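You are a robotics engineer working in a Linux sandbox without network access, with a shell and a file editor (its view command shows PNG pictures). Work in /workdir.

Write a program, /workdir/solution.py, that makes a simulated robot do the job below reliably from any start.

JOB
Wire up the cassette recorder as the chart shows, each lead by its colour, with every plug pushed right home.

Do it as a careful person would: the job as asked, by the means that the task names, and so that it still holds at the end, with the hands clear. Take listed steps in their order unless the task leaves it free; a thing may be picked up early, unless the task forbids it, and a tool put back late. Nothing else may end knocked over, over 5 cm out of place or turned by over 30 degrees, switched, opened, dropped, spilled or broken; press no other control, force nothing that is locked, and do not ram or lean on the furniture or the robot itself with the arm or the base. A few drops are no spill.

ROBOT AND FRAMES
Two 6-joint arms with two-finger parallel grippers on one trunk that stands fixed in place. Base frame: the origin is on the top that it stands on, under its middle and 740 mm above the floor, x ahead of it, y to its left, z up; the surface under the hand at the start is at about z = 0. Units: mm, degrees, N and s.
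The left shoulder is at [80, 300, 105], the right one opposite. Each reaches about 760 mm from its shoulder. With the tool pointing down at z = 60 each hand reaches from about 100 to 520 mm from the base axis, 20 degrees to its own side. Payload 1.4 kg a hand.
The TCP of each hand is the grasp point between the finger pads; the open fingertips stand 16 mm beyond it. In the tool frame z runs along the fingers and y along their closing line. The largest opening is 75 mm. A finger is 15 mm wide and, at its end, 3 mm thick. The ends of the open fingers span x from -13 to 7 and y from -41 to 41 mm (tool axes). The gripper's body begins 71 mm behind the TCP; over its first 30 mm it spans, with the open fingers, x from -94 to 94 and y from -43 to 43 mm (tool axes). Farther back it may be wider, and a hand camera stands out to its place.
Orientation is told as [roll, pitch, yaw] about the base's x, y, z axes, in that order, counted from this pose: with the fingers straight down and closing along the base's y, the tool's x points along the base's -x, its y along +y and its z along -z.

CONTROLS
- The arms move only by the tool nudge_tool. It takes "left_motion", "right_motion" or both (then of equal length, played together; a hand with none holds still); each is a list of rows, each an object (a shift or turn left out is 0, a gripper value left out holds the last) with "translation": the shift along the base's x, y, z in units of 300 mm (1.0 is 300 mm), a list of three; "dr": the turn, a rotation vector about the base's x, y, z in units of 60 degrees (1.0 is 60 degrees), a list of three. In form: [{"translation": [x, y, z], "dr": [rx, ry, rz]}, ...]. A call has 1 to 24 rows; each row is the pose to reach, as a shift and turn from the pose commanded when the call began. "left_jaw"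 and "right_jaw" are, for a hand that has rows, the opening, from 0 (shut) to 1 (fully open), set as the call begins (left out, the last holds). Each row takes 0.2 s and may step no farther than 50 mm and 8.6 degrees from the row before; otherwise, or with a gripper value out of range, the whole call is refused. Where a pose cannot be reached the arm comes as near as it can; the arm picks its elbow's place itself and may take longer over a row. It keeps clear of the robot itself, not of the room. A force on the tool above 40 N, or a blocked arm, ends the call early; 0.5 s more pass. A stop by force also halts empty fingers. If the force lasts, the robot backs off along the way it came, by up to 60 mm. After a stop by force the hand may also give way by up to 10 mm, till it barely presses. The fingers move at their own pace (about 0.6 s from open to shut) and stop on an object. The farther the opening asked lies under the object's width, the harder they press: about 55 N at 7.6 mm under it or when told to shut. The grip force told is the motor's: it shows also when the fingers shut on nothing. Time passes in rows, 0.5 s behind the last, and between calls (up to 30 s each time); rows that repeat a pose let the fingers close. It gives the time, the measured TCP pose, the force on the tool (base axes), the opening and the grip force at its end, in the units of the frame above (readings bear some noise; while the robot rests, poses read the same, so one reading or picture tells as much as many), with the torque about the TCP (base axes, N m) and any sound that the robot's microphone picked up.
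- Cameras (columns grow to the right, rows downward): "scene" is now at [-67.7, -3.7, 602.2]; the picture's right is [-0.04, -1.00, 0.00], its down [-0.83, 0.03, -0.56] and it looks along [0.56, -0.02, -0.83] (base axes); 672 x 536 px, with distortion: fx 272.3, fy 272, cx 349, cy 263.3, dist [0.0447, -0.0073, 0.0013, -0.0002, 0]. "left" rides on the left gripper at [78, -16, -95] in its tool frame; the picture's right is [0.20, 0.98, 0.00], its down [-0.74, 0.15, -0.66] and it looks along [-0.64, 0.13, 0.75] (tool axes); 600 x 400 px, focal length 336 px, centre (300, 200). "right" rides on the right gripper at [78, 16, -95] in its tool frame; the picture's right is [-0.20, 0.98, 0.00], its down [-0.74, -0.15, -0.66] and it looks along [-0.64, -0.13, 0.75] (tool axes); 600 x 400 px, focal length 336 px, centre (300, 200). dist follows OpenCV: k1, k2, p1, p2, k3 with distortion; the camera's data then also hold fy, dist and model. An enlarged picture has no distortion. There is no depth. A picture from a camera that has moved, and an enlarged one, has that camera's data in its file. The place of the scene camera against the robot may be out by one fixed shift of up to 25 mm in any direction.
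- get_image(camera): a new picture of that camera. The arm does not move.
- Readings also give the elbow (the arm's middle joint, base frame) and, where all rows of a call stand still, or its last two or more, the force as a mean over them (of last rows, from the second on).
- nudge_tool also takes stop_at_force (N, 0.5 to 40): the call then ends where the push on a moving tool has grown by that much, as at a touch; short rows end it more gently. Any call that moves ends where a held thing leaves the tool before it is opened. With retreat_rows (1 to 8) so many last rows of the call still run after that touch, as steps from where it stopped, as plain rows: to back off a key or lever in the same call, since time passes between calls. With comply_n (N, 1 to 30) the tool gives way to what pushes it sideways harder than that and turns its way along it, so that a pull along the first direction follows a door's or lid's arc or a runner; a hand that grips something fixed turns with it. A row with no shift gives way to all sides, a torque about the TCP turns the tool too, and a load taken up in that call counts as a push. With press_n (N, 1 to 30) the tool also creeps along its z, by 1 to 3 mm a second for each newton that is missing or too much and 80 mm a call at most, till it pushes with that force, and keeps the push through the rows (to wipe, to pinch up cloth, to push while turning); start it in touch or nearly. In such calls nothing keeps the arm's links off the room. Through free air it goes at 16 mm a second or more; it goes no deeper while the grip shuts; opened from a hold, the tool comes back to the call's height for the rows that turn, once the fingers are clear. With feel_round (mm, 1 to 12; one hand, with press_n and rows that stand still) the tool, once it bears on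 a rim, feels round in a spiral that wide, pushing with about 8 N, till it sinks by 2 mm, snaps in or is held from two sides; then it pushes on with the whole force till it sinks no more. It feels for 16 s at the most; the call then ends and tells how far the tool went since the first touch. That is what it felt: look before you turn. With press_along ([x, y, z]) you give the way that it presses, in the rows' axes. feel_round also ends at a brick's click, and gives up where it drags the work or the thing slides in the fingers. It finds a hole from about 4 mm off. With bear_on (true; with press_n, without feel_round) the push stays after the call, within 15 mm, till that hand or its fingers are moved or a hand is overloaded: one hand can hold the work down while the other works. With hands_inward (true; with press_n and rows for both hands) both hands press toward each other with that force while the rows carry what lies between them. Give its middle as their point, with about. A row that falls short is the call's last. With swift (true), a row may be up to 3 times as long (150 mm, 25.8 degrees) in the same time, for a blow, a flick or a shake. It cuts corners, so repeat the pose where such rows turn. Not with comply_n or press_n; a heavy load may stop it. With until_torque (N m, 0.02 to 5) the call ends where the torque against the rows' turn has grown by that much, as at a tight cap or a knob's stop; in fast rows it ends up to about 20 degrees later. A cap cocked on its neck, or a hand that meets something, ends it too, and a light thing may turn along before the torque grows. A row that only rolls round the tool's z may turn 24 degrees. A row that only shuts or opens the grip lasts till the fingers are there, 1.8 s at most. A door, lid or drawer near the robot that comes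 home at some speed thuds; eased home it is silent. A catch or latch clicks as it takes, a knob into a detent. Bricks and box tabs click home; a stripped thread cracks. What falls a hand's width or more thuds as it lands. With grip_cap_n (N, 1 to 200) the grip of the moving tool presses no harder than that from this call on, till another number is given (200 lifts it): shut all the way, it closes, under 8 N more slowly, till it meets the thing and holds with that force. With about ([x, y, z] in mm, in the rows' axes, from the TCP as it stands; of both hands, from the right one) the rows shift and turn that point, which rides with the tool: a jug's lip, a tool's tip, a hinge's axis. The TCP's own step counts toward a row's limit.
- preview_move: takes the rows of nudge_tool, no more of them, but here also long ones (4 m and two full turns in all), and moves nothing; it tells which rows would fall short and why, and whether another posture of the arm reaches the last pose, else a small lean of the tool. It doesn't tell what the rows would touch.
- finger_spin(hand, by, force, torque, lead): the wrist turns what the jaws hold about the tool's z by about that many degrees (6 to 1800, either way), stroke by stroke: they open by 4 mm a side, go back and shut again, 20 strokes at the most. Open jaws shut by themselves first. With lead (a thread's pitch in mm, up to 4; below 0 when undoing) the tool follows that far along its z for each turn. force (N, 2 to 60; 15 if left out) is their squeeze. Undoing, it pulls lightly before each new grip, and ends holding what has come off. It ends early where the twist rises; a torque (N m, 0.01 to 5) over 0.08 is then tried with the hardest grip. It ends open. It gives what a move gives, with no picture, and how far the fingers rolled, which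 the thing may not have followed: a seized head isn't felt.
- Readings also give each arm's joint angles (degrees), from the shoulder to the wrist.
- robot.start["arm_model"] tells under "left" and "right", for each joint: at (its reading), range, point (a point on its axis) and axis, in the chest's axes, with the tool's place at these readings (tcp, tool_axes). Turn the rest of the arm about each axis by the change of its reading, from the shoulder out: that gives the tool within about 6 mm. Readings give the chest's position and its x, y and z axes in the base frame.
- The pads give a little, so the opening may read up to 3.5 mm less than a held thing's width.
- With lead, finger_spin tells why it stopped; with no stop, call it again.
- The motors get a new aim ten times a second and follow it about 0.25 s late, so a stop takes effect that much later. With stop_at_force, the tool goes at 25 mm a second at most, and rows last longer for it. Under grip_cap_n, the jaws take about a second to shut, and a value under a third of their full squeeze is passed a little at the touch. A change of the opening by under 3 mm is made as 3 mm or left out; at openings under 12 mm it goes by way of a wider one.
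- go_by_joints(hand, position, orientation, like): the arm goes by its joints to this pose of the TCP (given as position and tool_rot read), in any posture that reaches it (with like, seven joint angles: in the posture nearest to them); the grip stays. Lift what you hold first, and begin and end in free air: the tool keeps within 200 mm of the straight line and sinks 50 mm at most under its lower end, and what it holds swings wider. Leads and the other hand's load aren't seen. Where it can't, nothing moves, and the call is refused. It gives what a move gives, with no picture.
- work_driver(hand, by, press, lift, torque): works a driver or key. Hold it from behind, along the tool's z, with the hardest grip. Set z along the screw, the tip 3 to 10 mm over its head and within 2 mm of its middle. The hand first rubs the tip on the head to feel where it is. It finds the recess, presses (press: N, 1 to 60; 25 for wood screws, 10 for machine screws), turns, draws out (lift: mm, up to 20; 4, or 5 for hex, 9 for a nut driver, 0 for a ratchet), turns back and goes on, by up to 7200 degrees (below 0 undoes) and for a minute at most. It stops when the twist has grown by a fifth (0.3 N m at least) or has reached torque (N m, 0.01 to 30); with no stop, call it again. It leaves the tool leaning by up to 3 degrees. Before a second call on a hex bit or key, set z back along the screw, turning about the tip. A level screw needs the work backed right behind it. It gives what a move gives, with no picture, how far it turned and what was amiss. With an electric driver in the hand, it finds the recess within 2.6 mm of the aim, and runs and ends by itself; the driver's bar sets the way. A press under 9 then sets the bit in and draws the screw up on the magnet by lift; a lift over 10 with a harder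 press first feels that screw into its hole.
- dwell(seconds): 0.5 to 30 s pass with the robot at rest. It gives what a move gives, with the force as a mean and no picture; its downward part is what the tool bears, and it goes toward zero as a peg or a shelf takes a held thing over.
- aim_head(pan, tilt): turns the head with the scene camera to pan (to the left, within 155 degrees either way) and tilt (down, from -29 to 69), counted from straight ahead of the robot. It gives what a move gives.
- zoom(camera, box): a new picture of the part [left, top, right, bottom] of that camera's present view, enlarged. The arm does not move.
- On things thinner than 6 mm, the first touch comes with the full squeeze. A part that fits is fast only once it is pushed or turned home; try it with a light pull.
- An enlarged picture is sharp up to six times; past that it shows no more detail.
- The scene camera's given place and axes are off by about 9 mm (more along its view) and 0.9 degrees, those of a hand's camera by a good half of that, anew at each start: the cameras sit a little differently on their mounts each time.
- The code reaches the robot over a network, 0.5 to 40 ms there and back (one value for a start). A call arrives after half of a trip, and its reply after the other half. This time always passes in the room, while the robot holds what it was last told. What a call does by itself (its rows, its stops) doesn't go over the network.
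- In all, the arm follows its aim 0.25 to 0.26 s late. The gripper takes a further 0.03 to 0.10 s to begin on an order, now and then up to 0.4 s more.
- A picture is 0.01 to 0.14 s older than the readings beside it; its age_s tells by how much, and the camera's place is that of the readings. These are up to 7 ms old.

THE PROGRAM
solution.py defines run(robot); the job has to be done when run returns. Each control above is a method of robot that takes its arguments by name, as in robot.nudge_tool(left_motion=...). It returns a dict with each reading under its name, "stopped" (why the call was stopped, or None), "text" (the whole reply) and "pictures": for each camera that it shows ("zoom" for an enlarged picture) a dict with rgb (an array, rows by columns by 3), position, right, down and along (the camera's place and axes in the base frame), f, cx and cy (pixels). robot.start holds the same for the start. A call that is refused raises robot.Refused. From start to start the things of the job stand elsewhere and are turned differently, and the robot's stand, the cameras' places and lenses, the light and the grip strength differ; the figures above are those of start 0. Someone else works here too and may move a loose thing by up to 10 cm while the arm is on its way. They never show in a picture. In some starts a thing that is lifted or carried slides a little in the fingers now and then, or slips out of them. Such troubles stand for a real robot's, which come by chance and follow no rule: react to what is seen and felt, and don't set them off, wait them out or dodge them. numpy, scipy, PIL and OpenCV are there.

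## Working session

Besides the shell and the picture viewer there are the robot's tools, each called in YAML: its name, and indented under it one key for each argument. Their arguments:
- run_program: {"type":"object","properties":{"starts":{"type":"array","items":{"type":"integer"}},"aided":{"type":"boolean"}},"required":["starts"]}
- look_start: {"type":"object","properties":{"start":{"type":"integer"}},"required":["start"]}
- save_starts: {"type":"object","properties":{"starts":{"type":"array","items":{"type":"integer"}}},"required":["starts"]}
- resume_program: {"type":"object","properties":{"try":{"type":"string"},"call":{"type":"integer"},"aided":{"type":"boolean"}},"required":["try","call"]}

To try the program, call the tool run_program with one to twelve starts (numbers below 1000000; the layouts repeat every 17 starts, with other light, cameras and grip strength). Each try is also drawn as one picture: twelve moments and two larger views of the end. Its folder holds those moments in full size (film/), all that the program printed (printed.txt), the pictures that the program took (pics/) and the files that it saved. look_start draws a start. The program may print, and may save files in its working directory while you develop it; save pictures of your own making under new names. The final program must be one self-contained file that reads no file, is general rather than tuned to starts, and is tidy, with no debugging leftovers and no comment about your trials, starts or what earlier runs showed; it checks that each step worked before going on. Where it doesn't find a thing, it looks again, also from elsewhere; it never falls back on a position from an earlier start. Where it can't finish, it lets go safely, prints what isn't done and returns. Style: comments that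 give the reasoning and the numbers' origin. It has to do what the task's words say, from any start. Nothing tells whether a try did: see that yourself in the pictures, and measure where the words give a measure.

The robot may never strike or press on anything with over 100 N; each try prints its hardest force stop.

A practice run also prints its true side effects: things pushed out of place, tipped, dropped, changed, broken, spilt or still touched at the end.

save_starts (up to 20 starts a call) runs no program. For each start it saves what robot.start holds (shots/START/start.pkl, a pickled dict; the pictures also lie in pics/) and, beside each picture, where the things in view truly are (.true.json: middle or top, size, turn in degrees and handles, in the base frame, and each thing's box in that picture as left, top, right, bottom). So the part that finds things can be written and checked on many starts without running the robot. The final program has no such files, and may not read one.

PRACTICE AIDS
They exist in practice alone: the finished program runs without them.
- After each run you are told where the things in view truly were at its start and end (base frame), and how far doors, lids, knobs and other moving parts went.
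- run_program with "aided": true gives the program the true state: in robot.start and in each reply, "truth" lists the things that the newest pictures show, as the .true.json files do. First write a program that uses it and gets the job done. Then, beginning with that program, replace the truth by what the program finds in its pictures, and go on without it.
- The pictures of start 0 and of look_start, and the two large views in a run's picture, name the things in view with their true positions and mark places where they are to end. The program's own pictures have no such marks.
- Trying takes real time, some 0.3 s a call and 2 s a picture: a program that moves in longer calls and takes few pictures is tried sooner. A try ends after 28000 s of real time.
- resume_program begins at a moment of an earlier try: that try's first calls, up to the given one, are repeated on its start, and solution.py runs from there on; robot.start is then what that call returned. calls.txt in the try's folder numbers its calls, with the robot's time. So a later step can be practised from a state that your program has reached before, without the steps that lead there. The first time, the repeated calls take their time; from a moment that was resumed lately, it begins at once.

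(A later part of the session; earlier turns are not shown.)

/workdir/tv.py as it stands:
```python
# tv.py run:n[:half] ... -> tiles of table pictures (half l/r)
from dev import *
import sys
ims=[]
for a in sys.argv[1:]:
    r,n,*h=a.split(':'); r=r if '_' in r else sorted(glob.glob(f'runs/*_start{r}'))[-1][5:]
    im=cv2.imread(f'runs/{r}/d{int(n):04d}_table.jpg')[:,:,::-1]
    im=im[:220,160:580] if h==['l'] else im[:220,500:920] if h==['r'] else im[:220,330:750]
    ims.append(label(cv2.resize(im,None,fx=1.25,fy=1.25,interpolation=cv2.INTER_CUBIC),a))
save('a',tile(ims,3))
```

```bash
cd /workdir && python3 sm.py -q 023_start42 023_start58 023_start36 023_start44 023_start47 023_start23 023_start46 023_start32 | sed 's/ SLIDE\[[-0-9 ]*\]//' | grep -E "==|PINCH|SHIFT|ASIDE|PROUD|STOP|DRAW|E.*E\(" | cut -c1-200; python3 tv.py 48:21:r 48:295:r 48:318:r 48:342:r 48:400:r 48:457:r 48:482:r 48:505:r 48:571:r 48:676:r 48:760:r 48:868:r
```

```text
== 023_start42
312 T8+4 11(-145,-296,-75)N c0.0/0 r1.92 SHIFT[11 right -144.7 -295.8 -75 -80. -270. -48 -14 -25. 0. 21.0] LF LF d(1.1 2.9 blind)
== 023_start58
131 T3+9 4(-126,66,0)r c1.0/0 r3.07 SHIFT[4 left -125.9 66.4 0 -95. 87.8 16 -5 -25. 0. 21.0] STOP[left None left hand out of reach approached as far as the ar] STOP[left None left hand out of reach ap
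272 T6+6 7(-35,-85,31)r c0.01/0 r1.64 PINCH[1.5 2.0 12.4 5.1] H(27 -10 -0 0.66) L1.9 L1.3 E(2. -0.1 -0.7) P20/20N:0.2
310 T7+5 5(-68,42,-59)l c0.28/0 r1.53 PINCH[1.5 2.7 12.4 6.3] H(25 -10 5 0.57) L3.8 L2.0 E(-0.3 -3. 4.6) H(25 -9 5 0.62) L6.3 E(3.9 -0.3 1.5) P24/25N:0.5
420 T10+2 0(-104,337,72)r c0.0/0 r0.95 LF LF d(-0.1 4.1 blind) H(31 -9 -2 0.59) L2.2 E(7.6 0.1 0.1) P20/21N:0.3 STOP[right None "right hand out of reach approached as far as the] STOP[right None "righ
== 023_start36
97 T2+10 5(-36,-6,-40)l c0.05/0 r1.62 PINCH[1.5 1.5 12.5 6.2] H(26 -10 4 0.66) E(5.4 0.1 0.5) P20/19N:0.8
405 T11+1 7(-10,-13,33)N c1.01/0 r1.31 DRAW[7 right -78.1 -64.5 35 -120.3 -80.1 25 0 13] d(1. 4.5) W1.0
425 T11+1 7(-16,-1,40)N c1.02/1 r1.39 SHIFT[7 left -16.1 -1.4 40 -50. -63. 23 -32 -46. 0. 31.0] W6.0
446 T11+1 7(-29,-62,9)r c1.01/0 r1.24 SHIFT[7 left -28.8 -62.3 9 -65. -83. 24 -14 -46. 0. 21.0] d(-2.7 0.8)
467 T11+1 7(-30,-90,0)r c0.44/0 r0.64 PINCH[1.5 3.5 12.5 2.9] H(28 -10 -0 0.63) L1.3 E(4. -0. 0.3) P20/19N:0.5
== 023_start44
133 T3+9 1(-134,121,9)l c0.2/0 r2.46 H(28 -10 0 0.56) L1.3 E(-0.3 1.2 -2.1) H(28 -10 0 0.58) L1.9 E(6.2 0.4 0.3) P20/24N:0.3
177 T4+8 7(-40,-128,2)r c0.0/0 r2.04 PINCH[1.5 2.3 12.4 5.3] H(28 -12 4 0.61) L3.6 L2.1 E(2.7 0. -1.3) P20/19N:-0.1
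250 T6+6 8(-121,-217,52)r c0.0/0 r2.15 PINCH[1.5 0.7 12.2 7.1] H(30 -11 1 0.53) E(5.8 0.3 -0.5) P24/24N:-1.3
319 T8+4 9(-97,-69,9)r c0.43/0 r1.75 H(26 -10 0 0.72) E(-0.6 -2.2 -5.7) H(26 -10 0 0.72) L2.5 L1.7 E(5.4 0.5 0.2) P20/20N:0.1
429 T11+1 4(-17,43,0)N c1.0/0 r1.3 SHIFT[4 left -16.7 42.7 0 -50. 61. -38 -22 -46. 0. 21.0] d(-2.2 10.8) W10.3
450 T11+1 4(-27,55,-25)l c0.06/0 r0.32 PINCH[1.5 3.2 12.4 6.7] H(26 -10 -0 0.51) L1.7 E(4.6 0.4 0.4) P20/23N:1.2
== 023_start47
204 T5+7 7(-80,-120,36)r c1.0/0 r3.48 SHIFT[7 right -79.6 -119.6 36 -95. -173. 35 -5 -25. 0. 21.0]
229 T5+7 7(-83,-165,38)r c1.02/0 r3.53 SHIFT[7 right -83.3 -165.1 38 -50. -83. 35 -32 -25. 0. 21.0]
254 T5+7 7(-48,-83,34)r c0.0/0 r2.48 PINCH[1.5 1.0 12.6 5.6] H(28 -10 1 0.61) L1.8 E(4.8 0.3 0.4) P20/20N:0.1
290 T6+6 8(-133,-239,20)N c0.02/0 r2.47 SHIFT[8 right -133.2 -239.1 20 -95. -245.4 5 -14 0. 0. 21.0]
415 T9+3 0(-181,239,60)N c0.38/0 r2.3 SHIFT[0 right -181.4 238.9 60 -50. 260. 35 -14 -46. 0. 21.0]
437 T9+3 0(-48,258,35)l c0.03/0 r1.41 PINCH[1.5 0.9 12.6 5.3] H(28 -10 3 0.63) L2.9 L1.4 L1.8 E(5.8 0.4 0.1) P20/20N:0.5
506 T11+1 4(-59,130,-34)l c2.0/0 r1.3 SHIFT[4 left -59.1 130.2 -34 -80. 71. -45 -14 -25. 0. 21.0]
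527 T11+1 4(-88,85,-66)l c1.09/0 r1.5 SHIFT[4 left -87.9 84.6 -66 -80. 51. -50 -14 -25. 0. 21.0]
548 T11+1 4(-85,66,-83)l c1.04/0 r1.64 d(2.1 1.7) H(24 -11 10 0.53) ASIDE[4 -50. 51. -41]
571 T11+1 4(-51,54,-47)l c0.2/0 r0.36 PINCH[4.6 5.1 12.2 6.6] H(34 -8 1 0.41) ASIDE[4 -50. 51. -41]
595 T11+1 4(-50,52,-45)l c0.16/1 r0.3 PINCH[7.4 6.2 12.6 4.5] H(28 -10 7 0.52) E(5.4 0.4 0.2) P20/21N:0.2
== 023_start23
91 T2+10 6(-48,1,40)r c0.09/0 r2.67 PINCH[3.0 4.7 12.2 6.3] H(27 -10 2 0.71) L2.5 L1.4 E(6.2 0.3 0.4) P20/20N:0.4
130 T3+9 10(-123,-218,-62)N c0.01/0 r2.54 SHIFT[10 right -123.2 -217.6 -62 -95. -226. -52 -14 -25. 0. 21.0]
255 T6+6 0(-120,299,-3)N c0.0/0 r1.93 SHIFT[0 left -119.9 298.6 -3 -95. 298.5 -12 -14 -25. 0. 21.0]
344 T8+4 1(-134,150,42)N c0.03/0 r1.88 SHIFT[1 left -134.4 150.4 42 -80. 166. 35 -14 -25. 0. 21.0]
367 T8+4 1(-80,165,38)l c0.01/0 r1.85 SHIFT[3 left -110. 204. -49 -95. 227. -36 -14 -25. 0. 21.0]
443 T9+3 !4:0.9 PROUD[4 left 0] d(-3.1 5.5) P20/19N:0.8
487 T9+3 2(-44,115,14)l c1.0/0 r2.26 SHIFT[2 left -43.6 115. 14 -50. 171.2 30 -14 -46. 0. 21.0] d(-3.6 0.9)
573 T11+1 5(-28,55,-18)r c1.01/2 r1.25 SHIFT[5 left -28.1 55.4 -18 -50. 23. -35 -14 -46. 0. 31.0] d(-4.7 8.9) W4.9
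== 023_start46
236 T6+6 10(-93,-213,-51)r c0.98/0 r1.72 SHIFT[10 right -93.4 -212.7 -51 -50. -226. -38 -5 -25. 0. 21.0]
== 023_start32
167 T4+8 7(-69,-147,20)r c0.02/0 r1.11 PINCH[1.5 1.3 12.5 3.6] H(28 -10 -0 0.66) E(3.7 0.1 0.3) P20/19N:0.2
```

View /workdir/v/a.png

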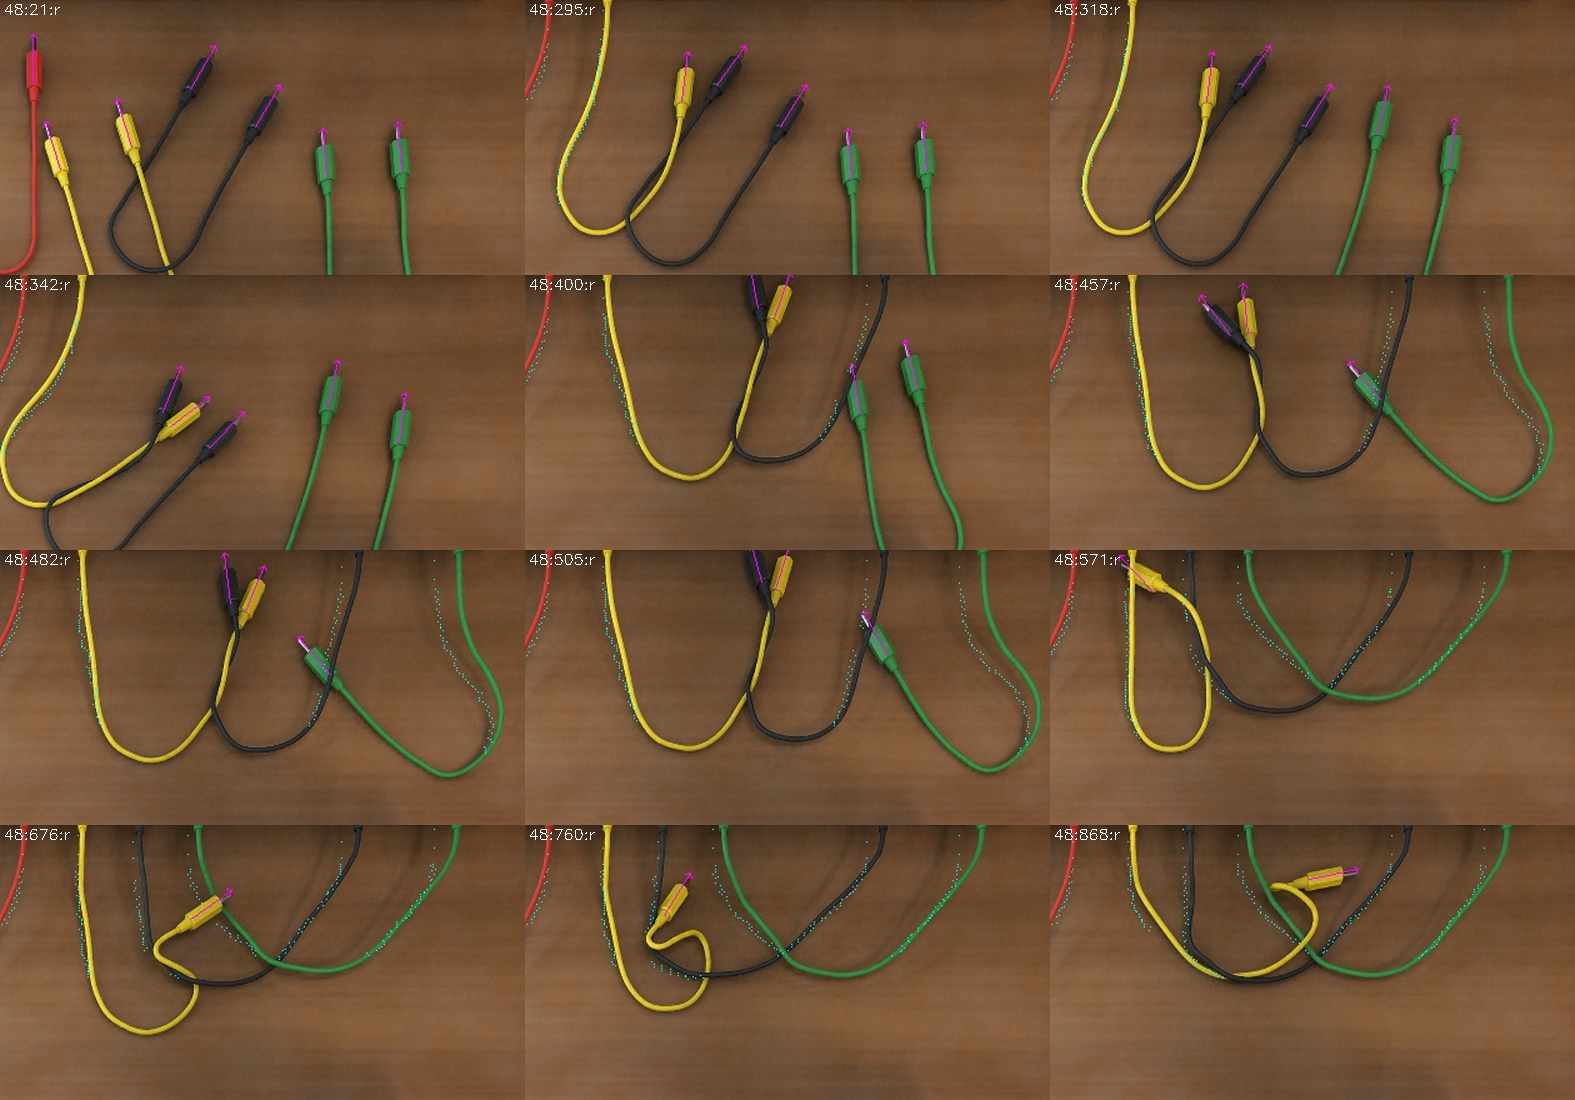

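```bash
cd /workdir && tail -14 runs/023_start22/calls.txt | tr '\n' ';'; cat > solution.py <<'E'
import itertools,re
def run(robot):
    print(robot.start['text'][:900])
    def pv(rows):
        r=robot.preview_move(right_motion=[{'translation':[v/300 for v in t],'dr':[0,d/60,0]} for t,d in rows])
        k=[l for l in r['text'].split('\n') if 'short' in l]
        print(rows,k[0][:230] if k else 'OK')
    for t in ((10,0,0),(-10,0,0),(0,10,0),(0,-10,0),(0,0,10),(0,0,-10),(10,0,10),(5,0,10),(0,0,40),(0,0,100)): pv([(t,0)])
    for d in (5,-5): pv([((0,0,0),d)]); pv([((0,0,10),d)])
    pv([((10,0,0),0),((10,0,130),0)]); pv([((20,0,10),0),((20,0,130),0)]); pv([((0,0,10),8),((0,0,130),8)])
E
```

```text
79 82.6 s get_image;80 85.5 s nudge_tool;81 88.2 s nudge_tool;82 90.3 s nudge_tool;83 92.9 s nudge_tool;84 94.8 s nudge_tool;85 95.5 s nudge_tool;86 97.0 s nudge_tool;87 97.8 s nudge_tool;88 99.3 s nudge_tool;89 100.0 s nudge_tool;90 100.0 s preview_move;91 100.0 s preview_move;92 100.0 s preview_move;
```

```bash
cd /workdir && ls && wc -l src/*.py dbg.py && cat solution.py | head -60
```

```text
__pycache__
dbg.py
dev.py
e.py
hv.py
kin.py
lg.sh
m0.py
m1.py
mk.sh
old_finger_fit.py
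pics
pv.py
rs.py
runs
shots
sm.py
solution.py
src
src017
src019
start0
t.py
t2.py
th.py
tile.py
trans.py
tv.py
v
vw.sh
x1.py
x2.py
x_block.py
xlib.py
xs.py
  142 src/p1_geom.py
  166 src/p2_rack.py
  201 src/p3_plugs.py
  132 src/p4_arm.py
  217 src/p5_hand.py
  238 src/p6_table.py
  466 src/p7_job.py
   39 dbg.py
 1601 total
import itertools,re
def run(robot):
    print(robot.start['text'][:900])
    def pv(rows):
        r=robot.preview_move(right_motion=[{'translation':[v/300 for v in t],'dr':[0,d/60,0]} for t,d in rows])
        k=[l for l in r['text'].split('\n') if 'short' in l]
        print(rows,k[0][:230] if k else 'OK')
    for t in ((10,0,0),(-10,0,0),(0,10,0),(0,-10,0),(0,0,10),(0,0,-10),(10,0,10),(5,0,10),(0,0,40),(0,0,100)): pv([(t,0)])
    for d in (5,-5): pv([((0,0,0),d)]); pv([((0,0,10),d)])
    pv([((10,0,0),0),((10,0,130),0)]); pv([((20,0,10),0),((20,0,130),0)]); pv([((0,0,10),8),((0,0,130),8)])
```

```bash
cd /workdir && cat src/p1_geom.py src/p4_arm.py src/p5_hand.py
```

```text
import functools
import itertools

import cv2
import numpy as np
from scipy import ndimage
from scipy.optimize import least_squares, minimize
from scipy.spatial.transform import Rotation


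class GiveUp(Exception):
    """The job can't be finished, for the reason given."""


# ---------------------------------------------------------------- geometry

X, Y, Z = np.eye(3)


def turn(rotvec_deg):
    return Rotation.from_rotvec(rotvec_deg, degrees=True).as_matrix()


def rotvec(matrix):
    return Rotation.from_matrix(matrix).as_rotvec(degrees=True)


def heading(yaw):
    return np.array([np.cos(np.radians(yaw)), np.sin(np.radians(yaw)), 0.0])


def wrap(angle):
    return (angle + 180.0) % 360.0 - 180.0


def unit(v):
    return v / np.maximum(np.linalg.norm(v, axis=-1, keepdims=True), 1e-9)


class Pose:
    """A rigid motion: x -> R x + p."""

    def __init__(self, R, p):
        self.R, self.p = np.asarray(R, float), np.asarray(p, float)

    def __call__(self, points):
        return np.asarray(points, float) @ self.R.T + self.p

    def __matmul__(self, other):
        return Pose(self.R @ other.R, self(other.p))

    def inv(self):
        return Pose(self.R.T, -self.R.T @ self.p)

    def nudged(self, six):
        """Shifted by six[:3] (mm) and turned about its own place by six[3:] (degrees)."""
        return Pose(turn(six[3:6]) @ self.R, self.p + six[:3])


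class View:
    """A pinhole picture with the camera's pose in some frame."""

    def __init__(self, rgb, f, centre, pose):
        self.rgb, self.f, self.centre, self.pose = rgb, f, np.asarray(centre, float), pose

    @classmethod
    def of(cls, picture):
        axes = np.column_stack([picture["right"], picture["down"], picture["along"]])
        pose = Pose(Rotation.from_matrix(axes).as_matrix(), picture["position"])
        # The given centre counts from the picture's corner, array indices from a pixel's middle.
        centre = [picture["cx"] - 0.5, picture["cy"] - 0.5]
        return cls(np.asarray(picture["rgb"], np.float32), picture["f"], centre, pose)

    def at(self, pose):
        return View(self.rgb, self.f, self.centre, pose)

    def project(self, points):
        local = (np.asarray(points, float) - self.pose.p) @ self.pose.R
        return self.centre + self.f * local[..., :2] / np.maximum(local[..., 2:], 1e-3)

    def hit(self, pixels, axis, level):
        """Where the pixels' rays meet the plane on which that coordinate has that value."""
        flat = (np.asarray(pixels, float) - self.centre) / self.f
        rays = np.concatenate([flat, np.ones_like(flat[..., :1])], -1) @ self.pose.R.T
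        return self.pose.p + rays * ((level - self.pose.p[axis]) / rays[..., axis:axis + 1])

    def margin(self, pixels):
        """How far the pixels lie inside the picture."""
        size = np.array(self.rgb.shape[1::-1]) - 1
        return np.minimum(pixels, size - pixels).min(-1)


def sample(image, pixels):
    """Bilinear values of an image at an array of (column, row) places."""
    flat = np.clip(pixels, -9, 9999).reshape(-1, 2).astype(np.float32)
    rows = -(-len(flat) // 1024)
    padded = np.resize(flat, (rows, 1024, 2))
    values = cv2.remap(image, padded, None, cv2.INTER_LINEAR, borderMode=cv2.BORDER_REPLICATE)
    values = values.reshape((rows * 1024,) + image.shape[2:])[:len(flat)]
    return values.reshape(pixels.shape[:-1] + image.shape[2:])


class Grid:
    """Even points on a plane, onto which pictures are laid to undo their perspective."""

    def __init__(self, origin, across, down, size, step):
        self.origin, self.step = np.asarray(origin, float), step
        self.axes = np.array([across, down], float)
        self.shape = (int(size[1] / step), int(size[0] / step))

    def point(self, pixels):
        return self.origin + self.step * np.asarray(pixels, float) @ self.axes

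    def pixel(self, points):
        return (np.asarray(points, float) - self.origin) @ self.axes.T / self.step

    def paint(self, views):
        """The colours on the grid, each from the view that has it farthest from its border."""
        points = self.point(np.dstack(np.indices(self.shape)[::-1]))
        image, best = np.zeros(self.shape + (3,), np.float32), np.zeros(self.shape)
        for view in views:
            pixels = view.project(points)
            margin = view.margin(pixels)
            better = margin > best
            if better.any():
                image[better] = sample(view.rgb, pixels[better])
                best[better] = margin[better]
        return image, best > 1


def grey(rgb):
    return rgb.mean(-1).astype(np.float32)


def peak(score, row, col):
    """A maximum's place to a fraction of a pixel, as (column, row)."""
    def offset(a, b, c):
        return float(np.clip((a - c) / min(2 * (a - 2 * b + c), -1e-9), -1, 1))
    return np.array([col + offset(*score[row, col - 1:col + 2]),
                     row + offset(*score[row - 1:row + 2, col])])


# ---------------------------------------------------------------- the arms

TOOL_DOWN = np.diag([-1.0, 1.0, -1.0])
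JOINTS = [0, 1, 3, 4, 5, 6]  # the third of the seven readings belongs to no joint
STIFFNESS = np.array([80, 80, 80, 10, 10, 10.0])  # N m for each radian that a joint is held off its aim


def tool_axes(lean, yaw):
    """The tool with its fingers leaning forward by that much, toward that heading."""
    return turn(yaw * Z) @ turn(-lean * Y) @ TOOL_DOWN


class Stopped(Exception):
    """A move ended early: by force, by a plug's slipping out or at the arm's reach."""


class Arm:
    """One arm in the frame of its own readings."""

    def __init__(self, robot, side):
        self.robot, self.side = robot, side
        self.model = robot.start["arm_model"][side]
        self.chest = Pose(np.transpose(robot.start["chest axes"]), robot.start["chest position"])
        self.take(robot.start)
        self.aim, self.jaw = self.read, self.width  # what the motors were last told

    def take(self, reply):
        angles = Rotation.from_euler("xyz", reply[self.side + "_tool_rot"], degrees=True)
        self.read = Pose(angles.as_matrix() @ TOOL_DOWN, reply[self.side + "_position"])
        self.joints = np.array(reply[self.side + "_joint angles"])[JOINTS]
        self.force = np.array(reply[self.side + "_ft_force"])
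        self.width = reply[self.side + "_gripper_width"]
        self.reply = reply

    def chain(self, joints):
        """The tool's pose at these joint angles, and each joint's axis and a point on it."""
        carried, axes, points = self.chest, [], []
        for angle, i in zip(joints, JOINTS):
            axis, point = unit(np.array(self.model["axis"][i])), np.array(self.model["point"][i])
            axes.append(carried.R @ axis)
            points.append(carried(point))
            R = turn(axis * (angle - self.model["at"][i]))
            carried = carried @ Pose(R, point - R @ point)
        tool = Pose(Rotation.from_matrix(np.transpose(self.model["tool_axes"])).as_matrix(),
                    self.model["tcp"])
        return carried @ tool, np.array(axes), np.array(points)

    def solve(self, pose):
        """The joint angles for a pose, nearest to the present ones."""
        joints = self.joints.copy()
        for _ in range(12):
            tool, axes, points = self.chain(joints)
            jacobian = np.vstack([np.radians(np.cross(axes, tool.p - points)).T, axes.T])
            step = np.linalg.lstsq(jacobian, np.r_[pose.p - tool.p, rotvec(pose.R @ tool.R.T)], rcond=1e-4)[0]
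            joints += step / max(1, abs(step).max() / 15)
            if abs(step).max() < 1e-3:
                break
        return joints

    def rows(self, poses):
        return [{"translation": ((pose.p - self.aim.p) / 300).tolist(),
                 "dr": (rotvec(pose.R @ self.aim.R.T) / 60).tolist()} for pose in poses]

    def send(self, poses, jaw=None, **options):
        """Go through these poses, with the jaws at that opening (mm)."""
        path = []
        for pose in poses:
            path += self.line(path[-1] if path else self.aim, pose, 45)
        for first in range(0, len(path), 24):
            batch = path[first:first + 24]
            request = {self.side + "_motion": self.rows(batch), **options}
            if jaw is not None:
                request[self.side + "_jaw"], self.jaw = jaw / 75, jaw
            try:
                reply = self.robot.nudge_tool(**request)
            except self.robot.Refused as refusal:
                raise Stopped from refusal
            self.take(reply)
            if reply["stopped"] or self.side + " hand out of reach" in reply["text"]:
                DBG('stop', None, None, (self.side, reply["stopped"], [l for l in reply['text'].split('\n') if 'reach' in l], self.force))
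                self.aim = self.read
                raise Stopped
            self.aim = batch[-1]

    def reaches(self, poses):
        reply = self.robot.preview_move(**{self.side + "_motion": self.rows(poses)})
        return self.side + " hand would fall short" not in reply

    @staticmethod
    def line(start, end, step):
        """Poses from one to the other, in steps under a row's 50 mm and 8.6 degrees."""
        twist = rotvec(end.R @ start.R.T)
        count = int(np.ceil(max(np.linalg.norm(end.p - start.p) / step, np.linalg.norm(twist) / 7, 1)))
        return [start.nudged(np.r_[end.p - start.p, twist] * k / count) for k in range(1, count + 1)]

    def move(self, pose, step=30.0, jaw=None):
        self.send(self.line(self.aim, pose, step) + [pose], jaw)

    def trembling(self, poses, sizes):
        """The poses with all joints swung to and fro by these sizes (degrees).  Each joint swings in
        the sense that makes the swings cancel best at the fingers."""
        tool, axes, points = self.chain(self.solve(poses[-1]))
        senses = np.array(list(itertools.product((1, -1), repeat=6)))
        sense = senses[np.linalg.norm(senses @ np.cross(axes, tool(25 * Z) - points), axis=1).argmin()]
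        swings = np.asarray(sizes) * (-1.0) ** np.arange(len(poses))
        return [self.chain(self.solve(pose) + swing * sense)[0] for pose, swing in zip(poses, swings)]

    def settle(self, pose, step=30.0, jaw=None):
        """Go to a pose in free air.  Friction holds each joint up to half a degree off its aim, which
        is 3 mm at the fingers; a fading shake leaves them there to about half a millimetre.  What is
        left is sag, or the robot's own backing off after a stop, so commands count from there on."""
        shake = self.trembling([pose] * 8, np.linspace(1.0, 0.2, 8))
        self.send(self.line(self.aim, pose, step) + shake + [pose], jaw)
        self.aim = self.read

    def creep(self, poses):
        """Go through poses close together, trembling so that no joint sticks and lags behind."""
        self.send(self.trembling(poses, 0.5) + poses[-1:])

    def strained(self, pose, point, force):
        """The command with which the arm, held at that pose, pushes with that force at that point.
        A command that merely lay beyond the pose would fold the soft wrist and push askew."""
        joints = self.solve(pose)
        _, axes, points = self.chain(joints)
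        give = np.degrees(np.cross(axes, point - points) / 1000 / STIFFNESS[:, None])  # for each newton
        # The robot stops as blocked where a joint is 28.6 degrees off its aim.  Before the wrist's pitch
        # comes to that, the push is tilted down, toward the line of the fingers.
        pitch = give[3] @ force
        force = force - (pitch - np.clip(pitch, -25.5, 25.5)) / give[3, 2] * Z
        return self.chain(joints + give @ force)[0]


# One finger's outline as the hand's camera sees it, in the tool frame with y from its inner face:
# down the outer edge, across the tip and up the front edge, which flares forward.
FINGER = np.array([[6, 11.8, -20], [6, 7.6, -10], [6, 5.8, 0], [6, 4.2, 9], [6, 3.1, 16], [6, 0, 16],
                   [-4.5, 0, 16], [-13.6, 0, 6], [-22.8, 0, -6]])


def camera_offset(view, width):
    """How far a hand's camera sits off its given place, by the fingers in its view (tool frame)."""
    shares = (np.arange(5)[:, None, None] + 0.5) / 5
    steps = np.diff(FINGER, axis=0)
    points = (FINGER[:-1] + shares * steps + width / 2 * Y).reshape(-1, 3)
    along = np.tile(unit(steps), (5, 1))
    points, along = np.r_[points, points * [1, -1, 1]], np.r_[along, along * [1, -1, 1]]
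    normal = unit(view.project(points + along) - view.project(points))[:, ::-1] * [1, -1]

    def scorer(gap):
        image = np.log(cv2.GaussianBlur(view.rgb, (0, 0), gap / 2) + 20)

        def score(shifts):
            pixels = view.project(points - shifts[:, None])
            step = sample(image, pixels + gap * normal) - sample(image, pixels - gap * normal)
            return np.tanh(np.linalg.norm(step, axis=-1) / 0.5).mean(-1)
        return score
    millimetre = view.f / 130  # in pixels, at the fingers' distance
    sideways, depths = np.arange(-14, 14.1, 0.8), np.arange(-18, 18.1, 2)
    shifts = np.array(list(itertools.product(sideways, sideways, depths))) @ view.pose.R.T
    rough, fine = shifts[scorer(0.8 * millimetre)(shifts).argmax()], scorer(0.3 * millimetre)
    best = minimize(lambda shift: -fine(shift[None])[0], rough, method="Nelder-Mead",
                    options={"initial_simplex": rough + 0.7 * np.eye(4, 3, -1), "xatol": 0.03})
    return best.x, -best.fun


def behind_fingers(points, eye, width):
    """Which points (tool frame) the fingers hide from that place."""
    rays = points[:, None] + np.arange(0.5, 60)[:, None] * unit(eye - points)[:, None]
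    x, y, z = rays[..., 0], abs(rays[..., 1]) - width / 2, rays[..., 2]
    thick = np.interp(z, FINGER[:5, 2], FINGER[:5, 1])
    return ((y > 0.3) & (y < thick) & (z < 16) & (x < 6) & (x > -4.5 - 0.9 * (16 - z))).any(1)


def fit_held(view, colour, guess):
    """The pose of a plug between the fingers, from a view of its back and a rough pose, all in the
    tool frame; and how well it matched.  The flat pads leave it free only to slide and to pitch."""
    points, along, _ = plug_edges(colour, guess.inv()(view.pose.p), 0.8)
    clear = ~behind_fingers(guess(points), view.pose.p, 2 * RADIUS)
    points, along = points[clear] + BODY * X, along[clear]
    back = guess(-BODY * X)
    sight = back - view.pose.p
    normal = unit(view.project(guess(points + along - BODY * X)) - view.project(guess(points - BODY * X)))
    normal = normal[:, ::-1] * [1, -1]
    # The slides: along the line of sight, sideways and up.  The pitch is about the body's back.
    slides = np.array([unit(sight), Y, guess.R[:, 2]])

    def scorer(width, weights):
        gap = width * view.f / np.linalg.norm(sight)
        image = np.log(cv2.GaussianBlur(view.rgb, (0, 0), 0.6 * gap) + 20)
        used = weights > 0

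        def score(shifts, pitch):
            turned = points[used] @ (turn(pitch * Y) @ guess.R).T
            pixels = view.project(back + (shifts @ slides)[:, None] + turned)
            step = sample(image, pixels + gap * normal[used]) - sample(image, pixels - gap * normal[used])
            edge = np.tanh(np.linalg.norm(step, axis=-1) / 0.3) @ weights[used] / weights.sum()
            # It lies midway between the pads, and about as the table held it under the fingertips, but
            # its cable may have raised its back.
            moved = shifts @ slides
            unlikely = 0.003 * (moved @ guess.R[:, 2]) ** 2 + (0.001 if pitch < 0 else 0.0004) * pitch ** 2
            return edge - 0.02 * (back + moved)[:, 1] ** 2 - unlikely
        return score
    rear = (abs(points[:, 0]) < 1.5) * 1.0
    shifts = np.array(list(itertools.product(np.arange(-15, 9.1, 1.5), np.arange(-2, 2.1, 0.25),
                                             np.arange(-5, 5.1, 0.25))))
    shift = shifts[scorer(0.25, rear)(shifts, 0).argmax()]
    score = scorer(0.15, np.where(points[:, 0] > BODY - 1.5, 2.0, 1.0))
    pitch = max(np.arange(-12, 12.1, 0.4), key=lambda pitch: score(shift[None], pitch)[0])
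    start = np.r_[shift, pitch]
    best = minimize(lambda x: -score(x[None, :3], x[3])[0], start, method="Nelder-Mead",
                    options={"initial_simplex": start + np.eye(5, 4, -1) * [1.5, 0.15, 0.15, 0.5], "xatol": 0.02})
    R = turn(best.x[3] * Y) @ guess.R
    return Pose(R, back + best.x[:3] @ slides + BODY * R[:, 0]), -best.fun


class Hand:
    """An arm in the rack frame, with its readings put right by what its camera sees."""

    def __init__(self, robot, side):
        self.robot, self.side, self.arm = robot, side, Arm(robot, side)
        self.out = 1 if side == "left" else -1  # the way along y that is its own side
        self.lens = View.of(robot.start["pictures"][side])
        self.mount = self.arm.read.inv() @ self.lens.pose
        self.base = Pose(np.eye(3), np.zeros(3))  # the base frame in the rack frame
        self.faces = None
        self.looks = []  # each look's pose as read, and the error: true less read, a turn and a shift

    def error(self, pose):
        """The readings' error as the look nearest to that pose showed it, and the doubt in it (mm):
        the joints' play, and the error's drift of about 5 mm for every 100 mm of way."""
        if not self.looks:
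            return Pose(np.eye(3), np.zeros(3)), 15.0
        ways = [np.linalg.norm(at.p - pose.p) + 3 * np.linalg.norm(rotvec(at.R @ pose.R.T))
                for at, _ in self.looks]
        # The play shifts from move to move, so the last look counts if it was anywhere near.
        best = -1 if ways[-1] < min(ways) + 40 else int(np.argmin(ways))
        return self.looks[best][1], min(2.5 + 0.05 * ways[best], 12)

    @property
    def pose(self):
        read = self.base @ self.arm.read
        error = self.error(read)[0]
        return Pose(error.R @ read.R, read.p + error.p)

    @property
    def holding(self):
        return self.arm.jaw == 0 and self.arm.width > 2

    @property
    def holding_body(self):
        return self.holding and abs(self.arm.width - 11.7) < 1.2  # what a plug reads as between its flats

    def aim_for(self, pose):
        """The command that brings the tool to that true pose."""
        error = self.error(pose)[0]
        return self.base.inv() @ Pose(error.R.T @ pose.R, pose.p - error.p)

    def go(self, pose, step=30.0, jaw=None):
        self.arm.move(self.aim_for(pose), step, jaw)

    def settle(self, pose, step=30.0):
        self.arm.settle(self.aim_for(pose), step)

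    def set_jaw(self, jaw, squeeze=200):
        """Open or shut the jaws, with that force at the most, and wait the second that they may take."""
        self.arm.send([self.arm.aim] * 5, jaw, grip_cap_n=squeeze)

    def picture(self, box=None):
        """A view of the hand's camera, with the pose that it is believed to have."""
        if box is None:
            picture = self.robot.get_image(camera=self.side)["pictures"][self.side]
        else:
            picture = self.robot.zoom(camera=self.side, box=box)["pictures"]["zoom"]
        return View.of(picture).at(self.pose @ self.mount)

    def close_up(self, point, half_width):
        """An enlarged view about a point of the rack frame, that wide (mm) to each side."""
        box = zoom_box(self.lens.at(self.pose @ self.mount), point, half_width)
        return self.picture(box)

    def calibrate(self):
        """Put the camera's given place right by the open fingers.  Gives how well they matched."""
        view = self.close_up(self.pose.p, 62)
        shift, score = camera_offset(view.at(self.mount), self.arm.width)
        self.mount = Pose(self.mount.R, self.mount.p + shift)
        return score

    def sighted(self):
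        """The tool's true pose by the devices' fronts, or None if they weren't found."""
        camera = self.faces.locate(self.picture(), self.error(self.base @ self.arm.read)[1])
        DBG('look', None, None, (self.side, self.pose.p, len(self.faces.good), camera and (camera @ self.mount.inv()).p - self.pose.p), quiet=bool(camera))
        return camera and camera @ self.mount.inv()

    def look(self):
        """Put the readings right by the devices' fronts.  Tells whether they were found."""
        tool, read = self.sighted(), self.base @ self.arm.read
        if tool:
            self.looks.append((tool, Pose(tool.R @ read.R.T, tool.p - read.p)))
        return bool(tool)

    def held(self, colour, guess):
        """The pose in the tool frame of the plug in the fingers, or None if none is held squarely."""
        view = self.close_up(self.pose(guess(-20 * X)), 24).at(self.mount)
        plug, score = fit_held(view, colour, guess)
        back = view.project(plug([(-BODY, y, z) for y in range(-4, 5, 2) for z in range(-4, 5, 2)]))
        # The hand's camera sets its own exposure, so it doesn't tell black from white.
        gaps = tint_gaps(sample(view.rgb, back))
        own = gaps[colour if colour in TINTS else "grey"]
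        share = np.mean(own <= np.min([gap for name, gap in gaps.items() if name != "table"], 0))
        DBG('held', (view, colour), plug, (plug.p @ tool_axes(46, 0).T, round(rotvec(plug.R @ tool_axes(46, 0))[1], 1), round(float(score), 2), round(float(share), 2), self.arm.width))
        # Good holds score 0.5 to 0.8.  A plug at the very tips of the fingers would fold under the push.
        moved = guess.inv() @ plug
        square = moved.p[2] > -3 and abs(rotvec(moved.R)[1]) < 8
        return plug if self.holding_body and score > 0.41 and share > 0.4 and square else None

    def pushing(self, pose, point, force, way=X):
        """The command with which the tool, held at that pose, pushes a point of its own that way."""
        aim = self.aim_for(pose)
        return self.arm.strained(aim, aim(point), force * aim.R @ pose.R.T @ way)

    def park(self, wider=0):
        """From above the devices' tops up and aside, where the arm hides nothing from the scene camera."""
        wide = np.clip(self.out * self.base.inv()(310 * self.out * Y)[1], 350, 470) + wider
        arm, goal = self.arm, Pose(tool_axes(55, 10 * self.out), [290, wide * self.out, 280])
        # Leaning far near the shoulder, the arm would meet itself: then it goes by way of an upright pose.
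        upright = Pose(tool_axes(10, 0), [*arm.read.p[:2], 230])
        for path in ([goal], [upright, goal], [upright, Pose(upright.R, goal.p), goal]):
            try:
                if arm.reaches(path):
                    return arm.send(path + [goal])
            except Stopped:
                pass
        raise GiveUp(f"the {self.side} arm could not be parked")


def zoom_box(camera, point, half_width):
    """The box of a camera's picture that shows that much (mm) to each side of a point."""
    size = np.array(camera.rgb.shape[1::-1])
    depth = max((np.asarray(point) - camera.pose.p) @ camera.pose.R[:, 2], 1)
    half = np.clip(camera.f * half_width / depth, size[0] / 12, size[0] / 2) * size / size[0]
    centre = np.clip(camera.project(point), half, size - half)
    return np.r_[centre - half, centre + half].astype(int).tolist()


def scene_zoom(robot, camera, point, half_width):
    """An enlarged scene picture about a point of the frame in which the camera is given."""
    box = zoom_box(camera, point, half_width)
    return View.of(robot.zoom(camera="scene", box=box)["pictures"]["zoom"]).at(camera.pose)
```

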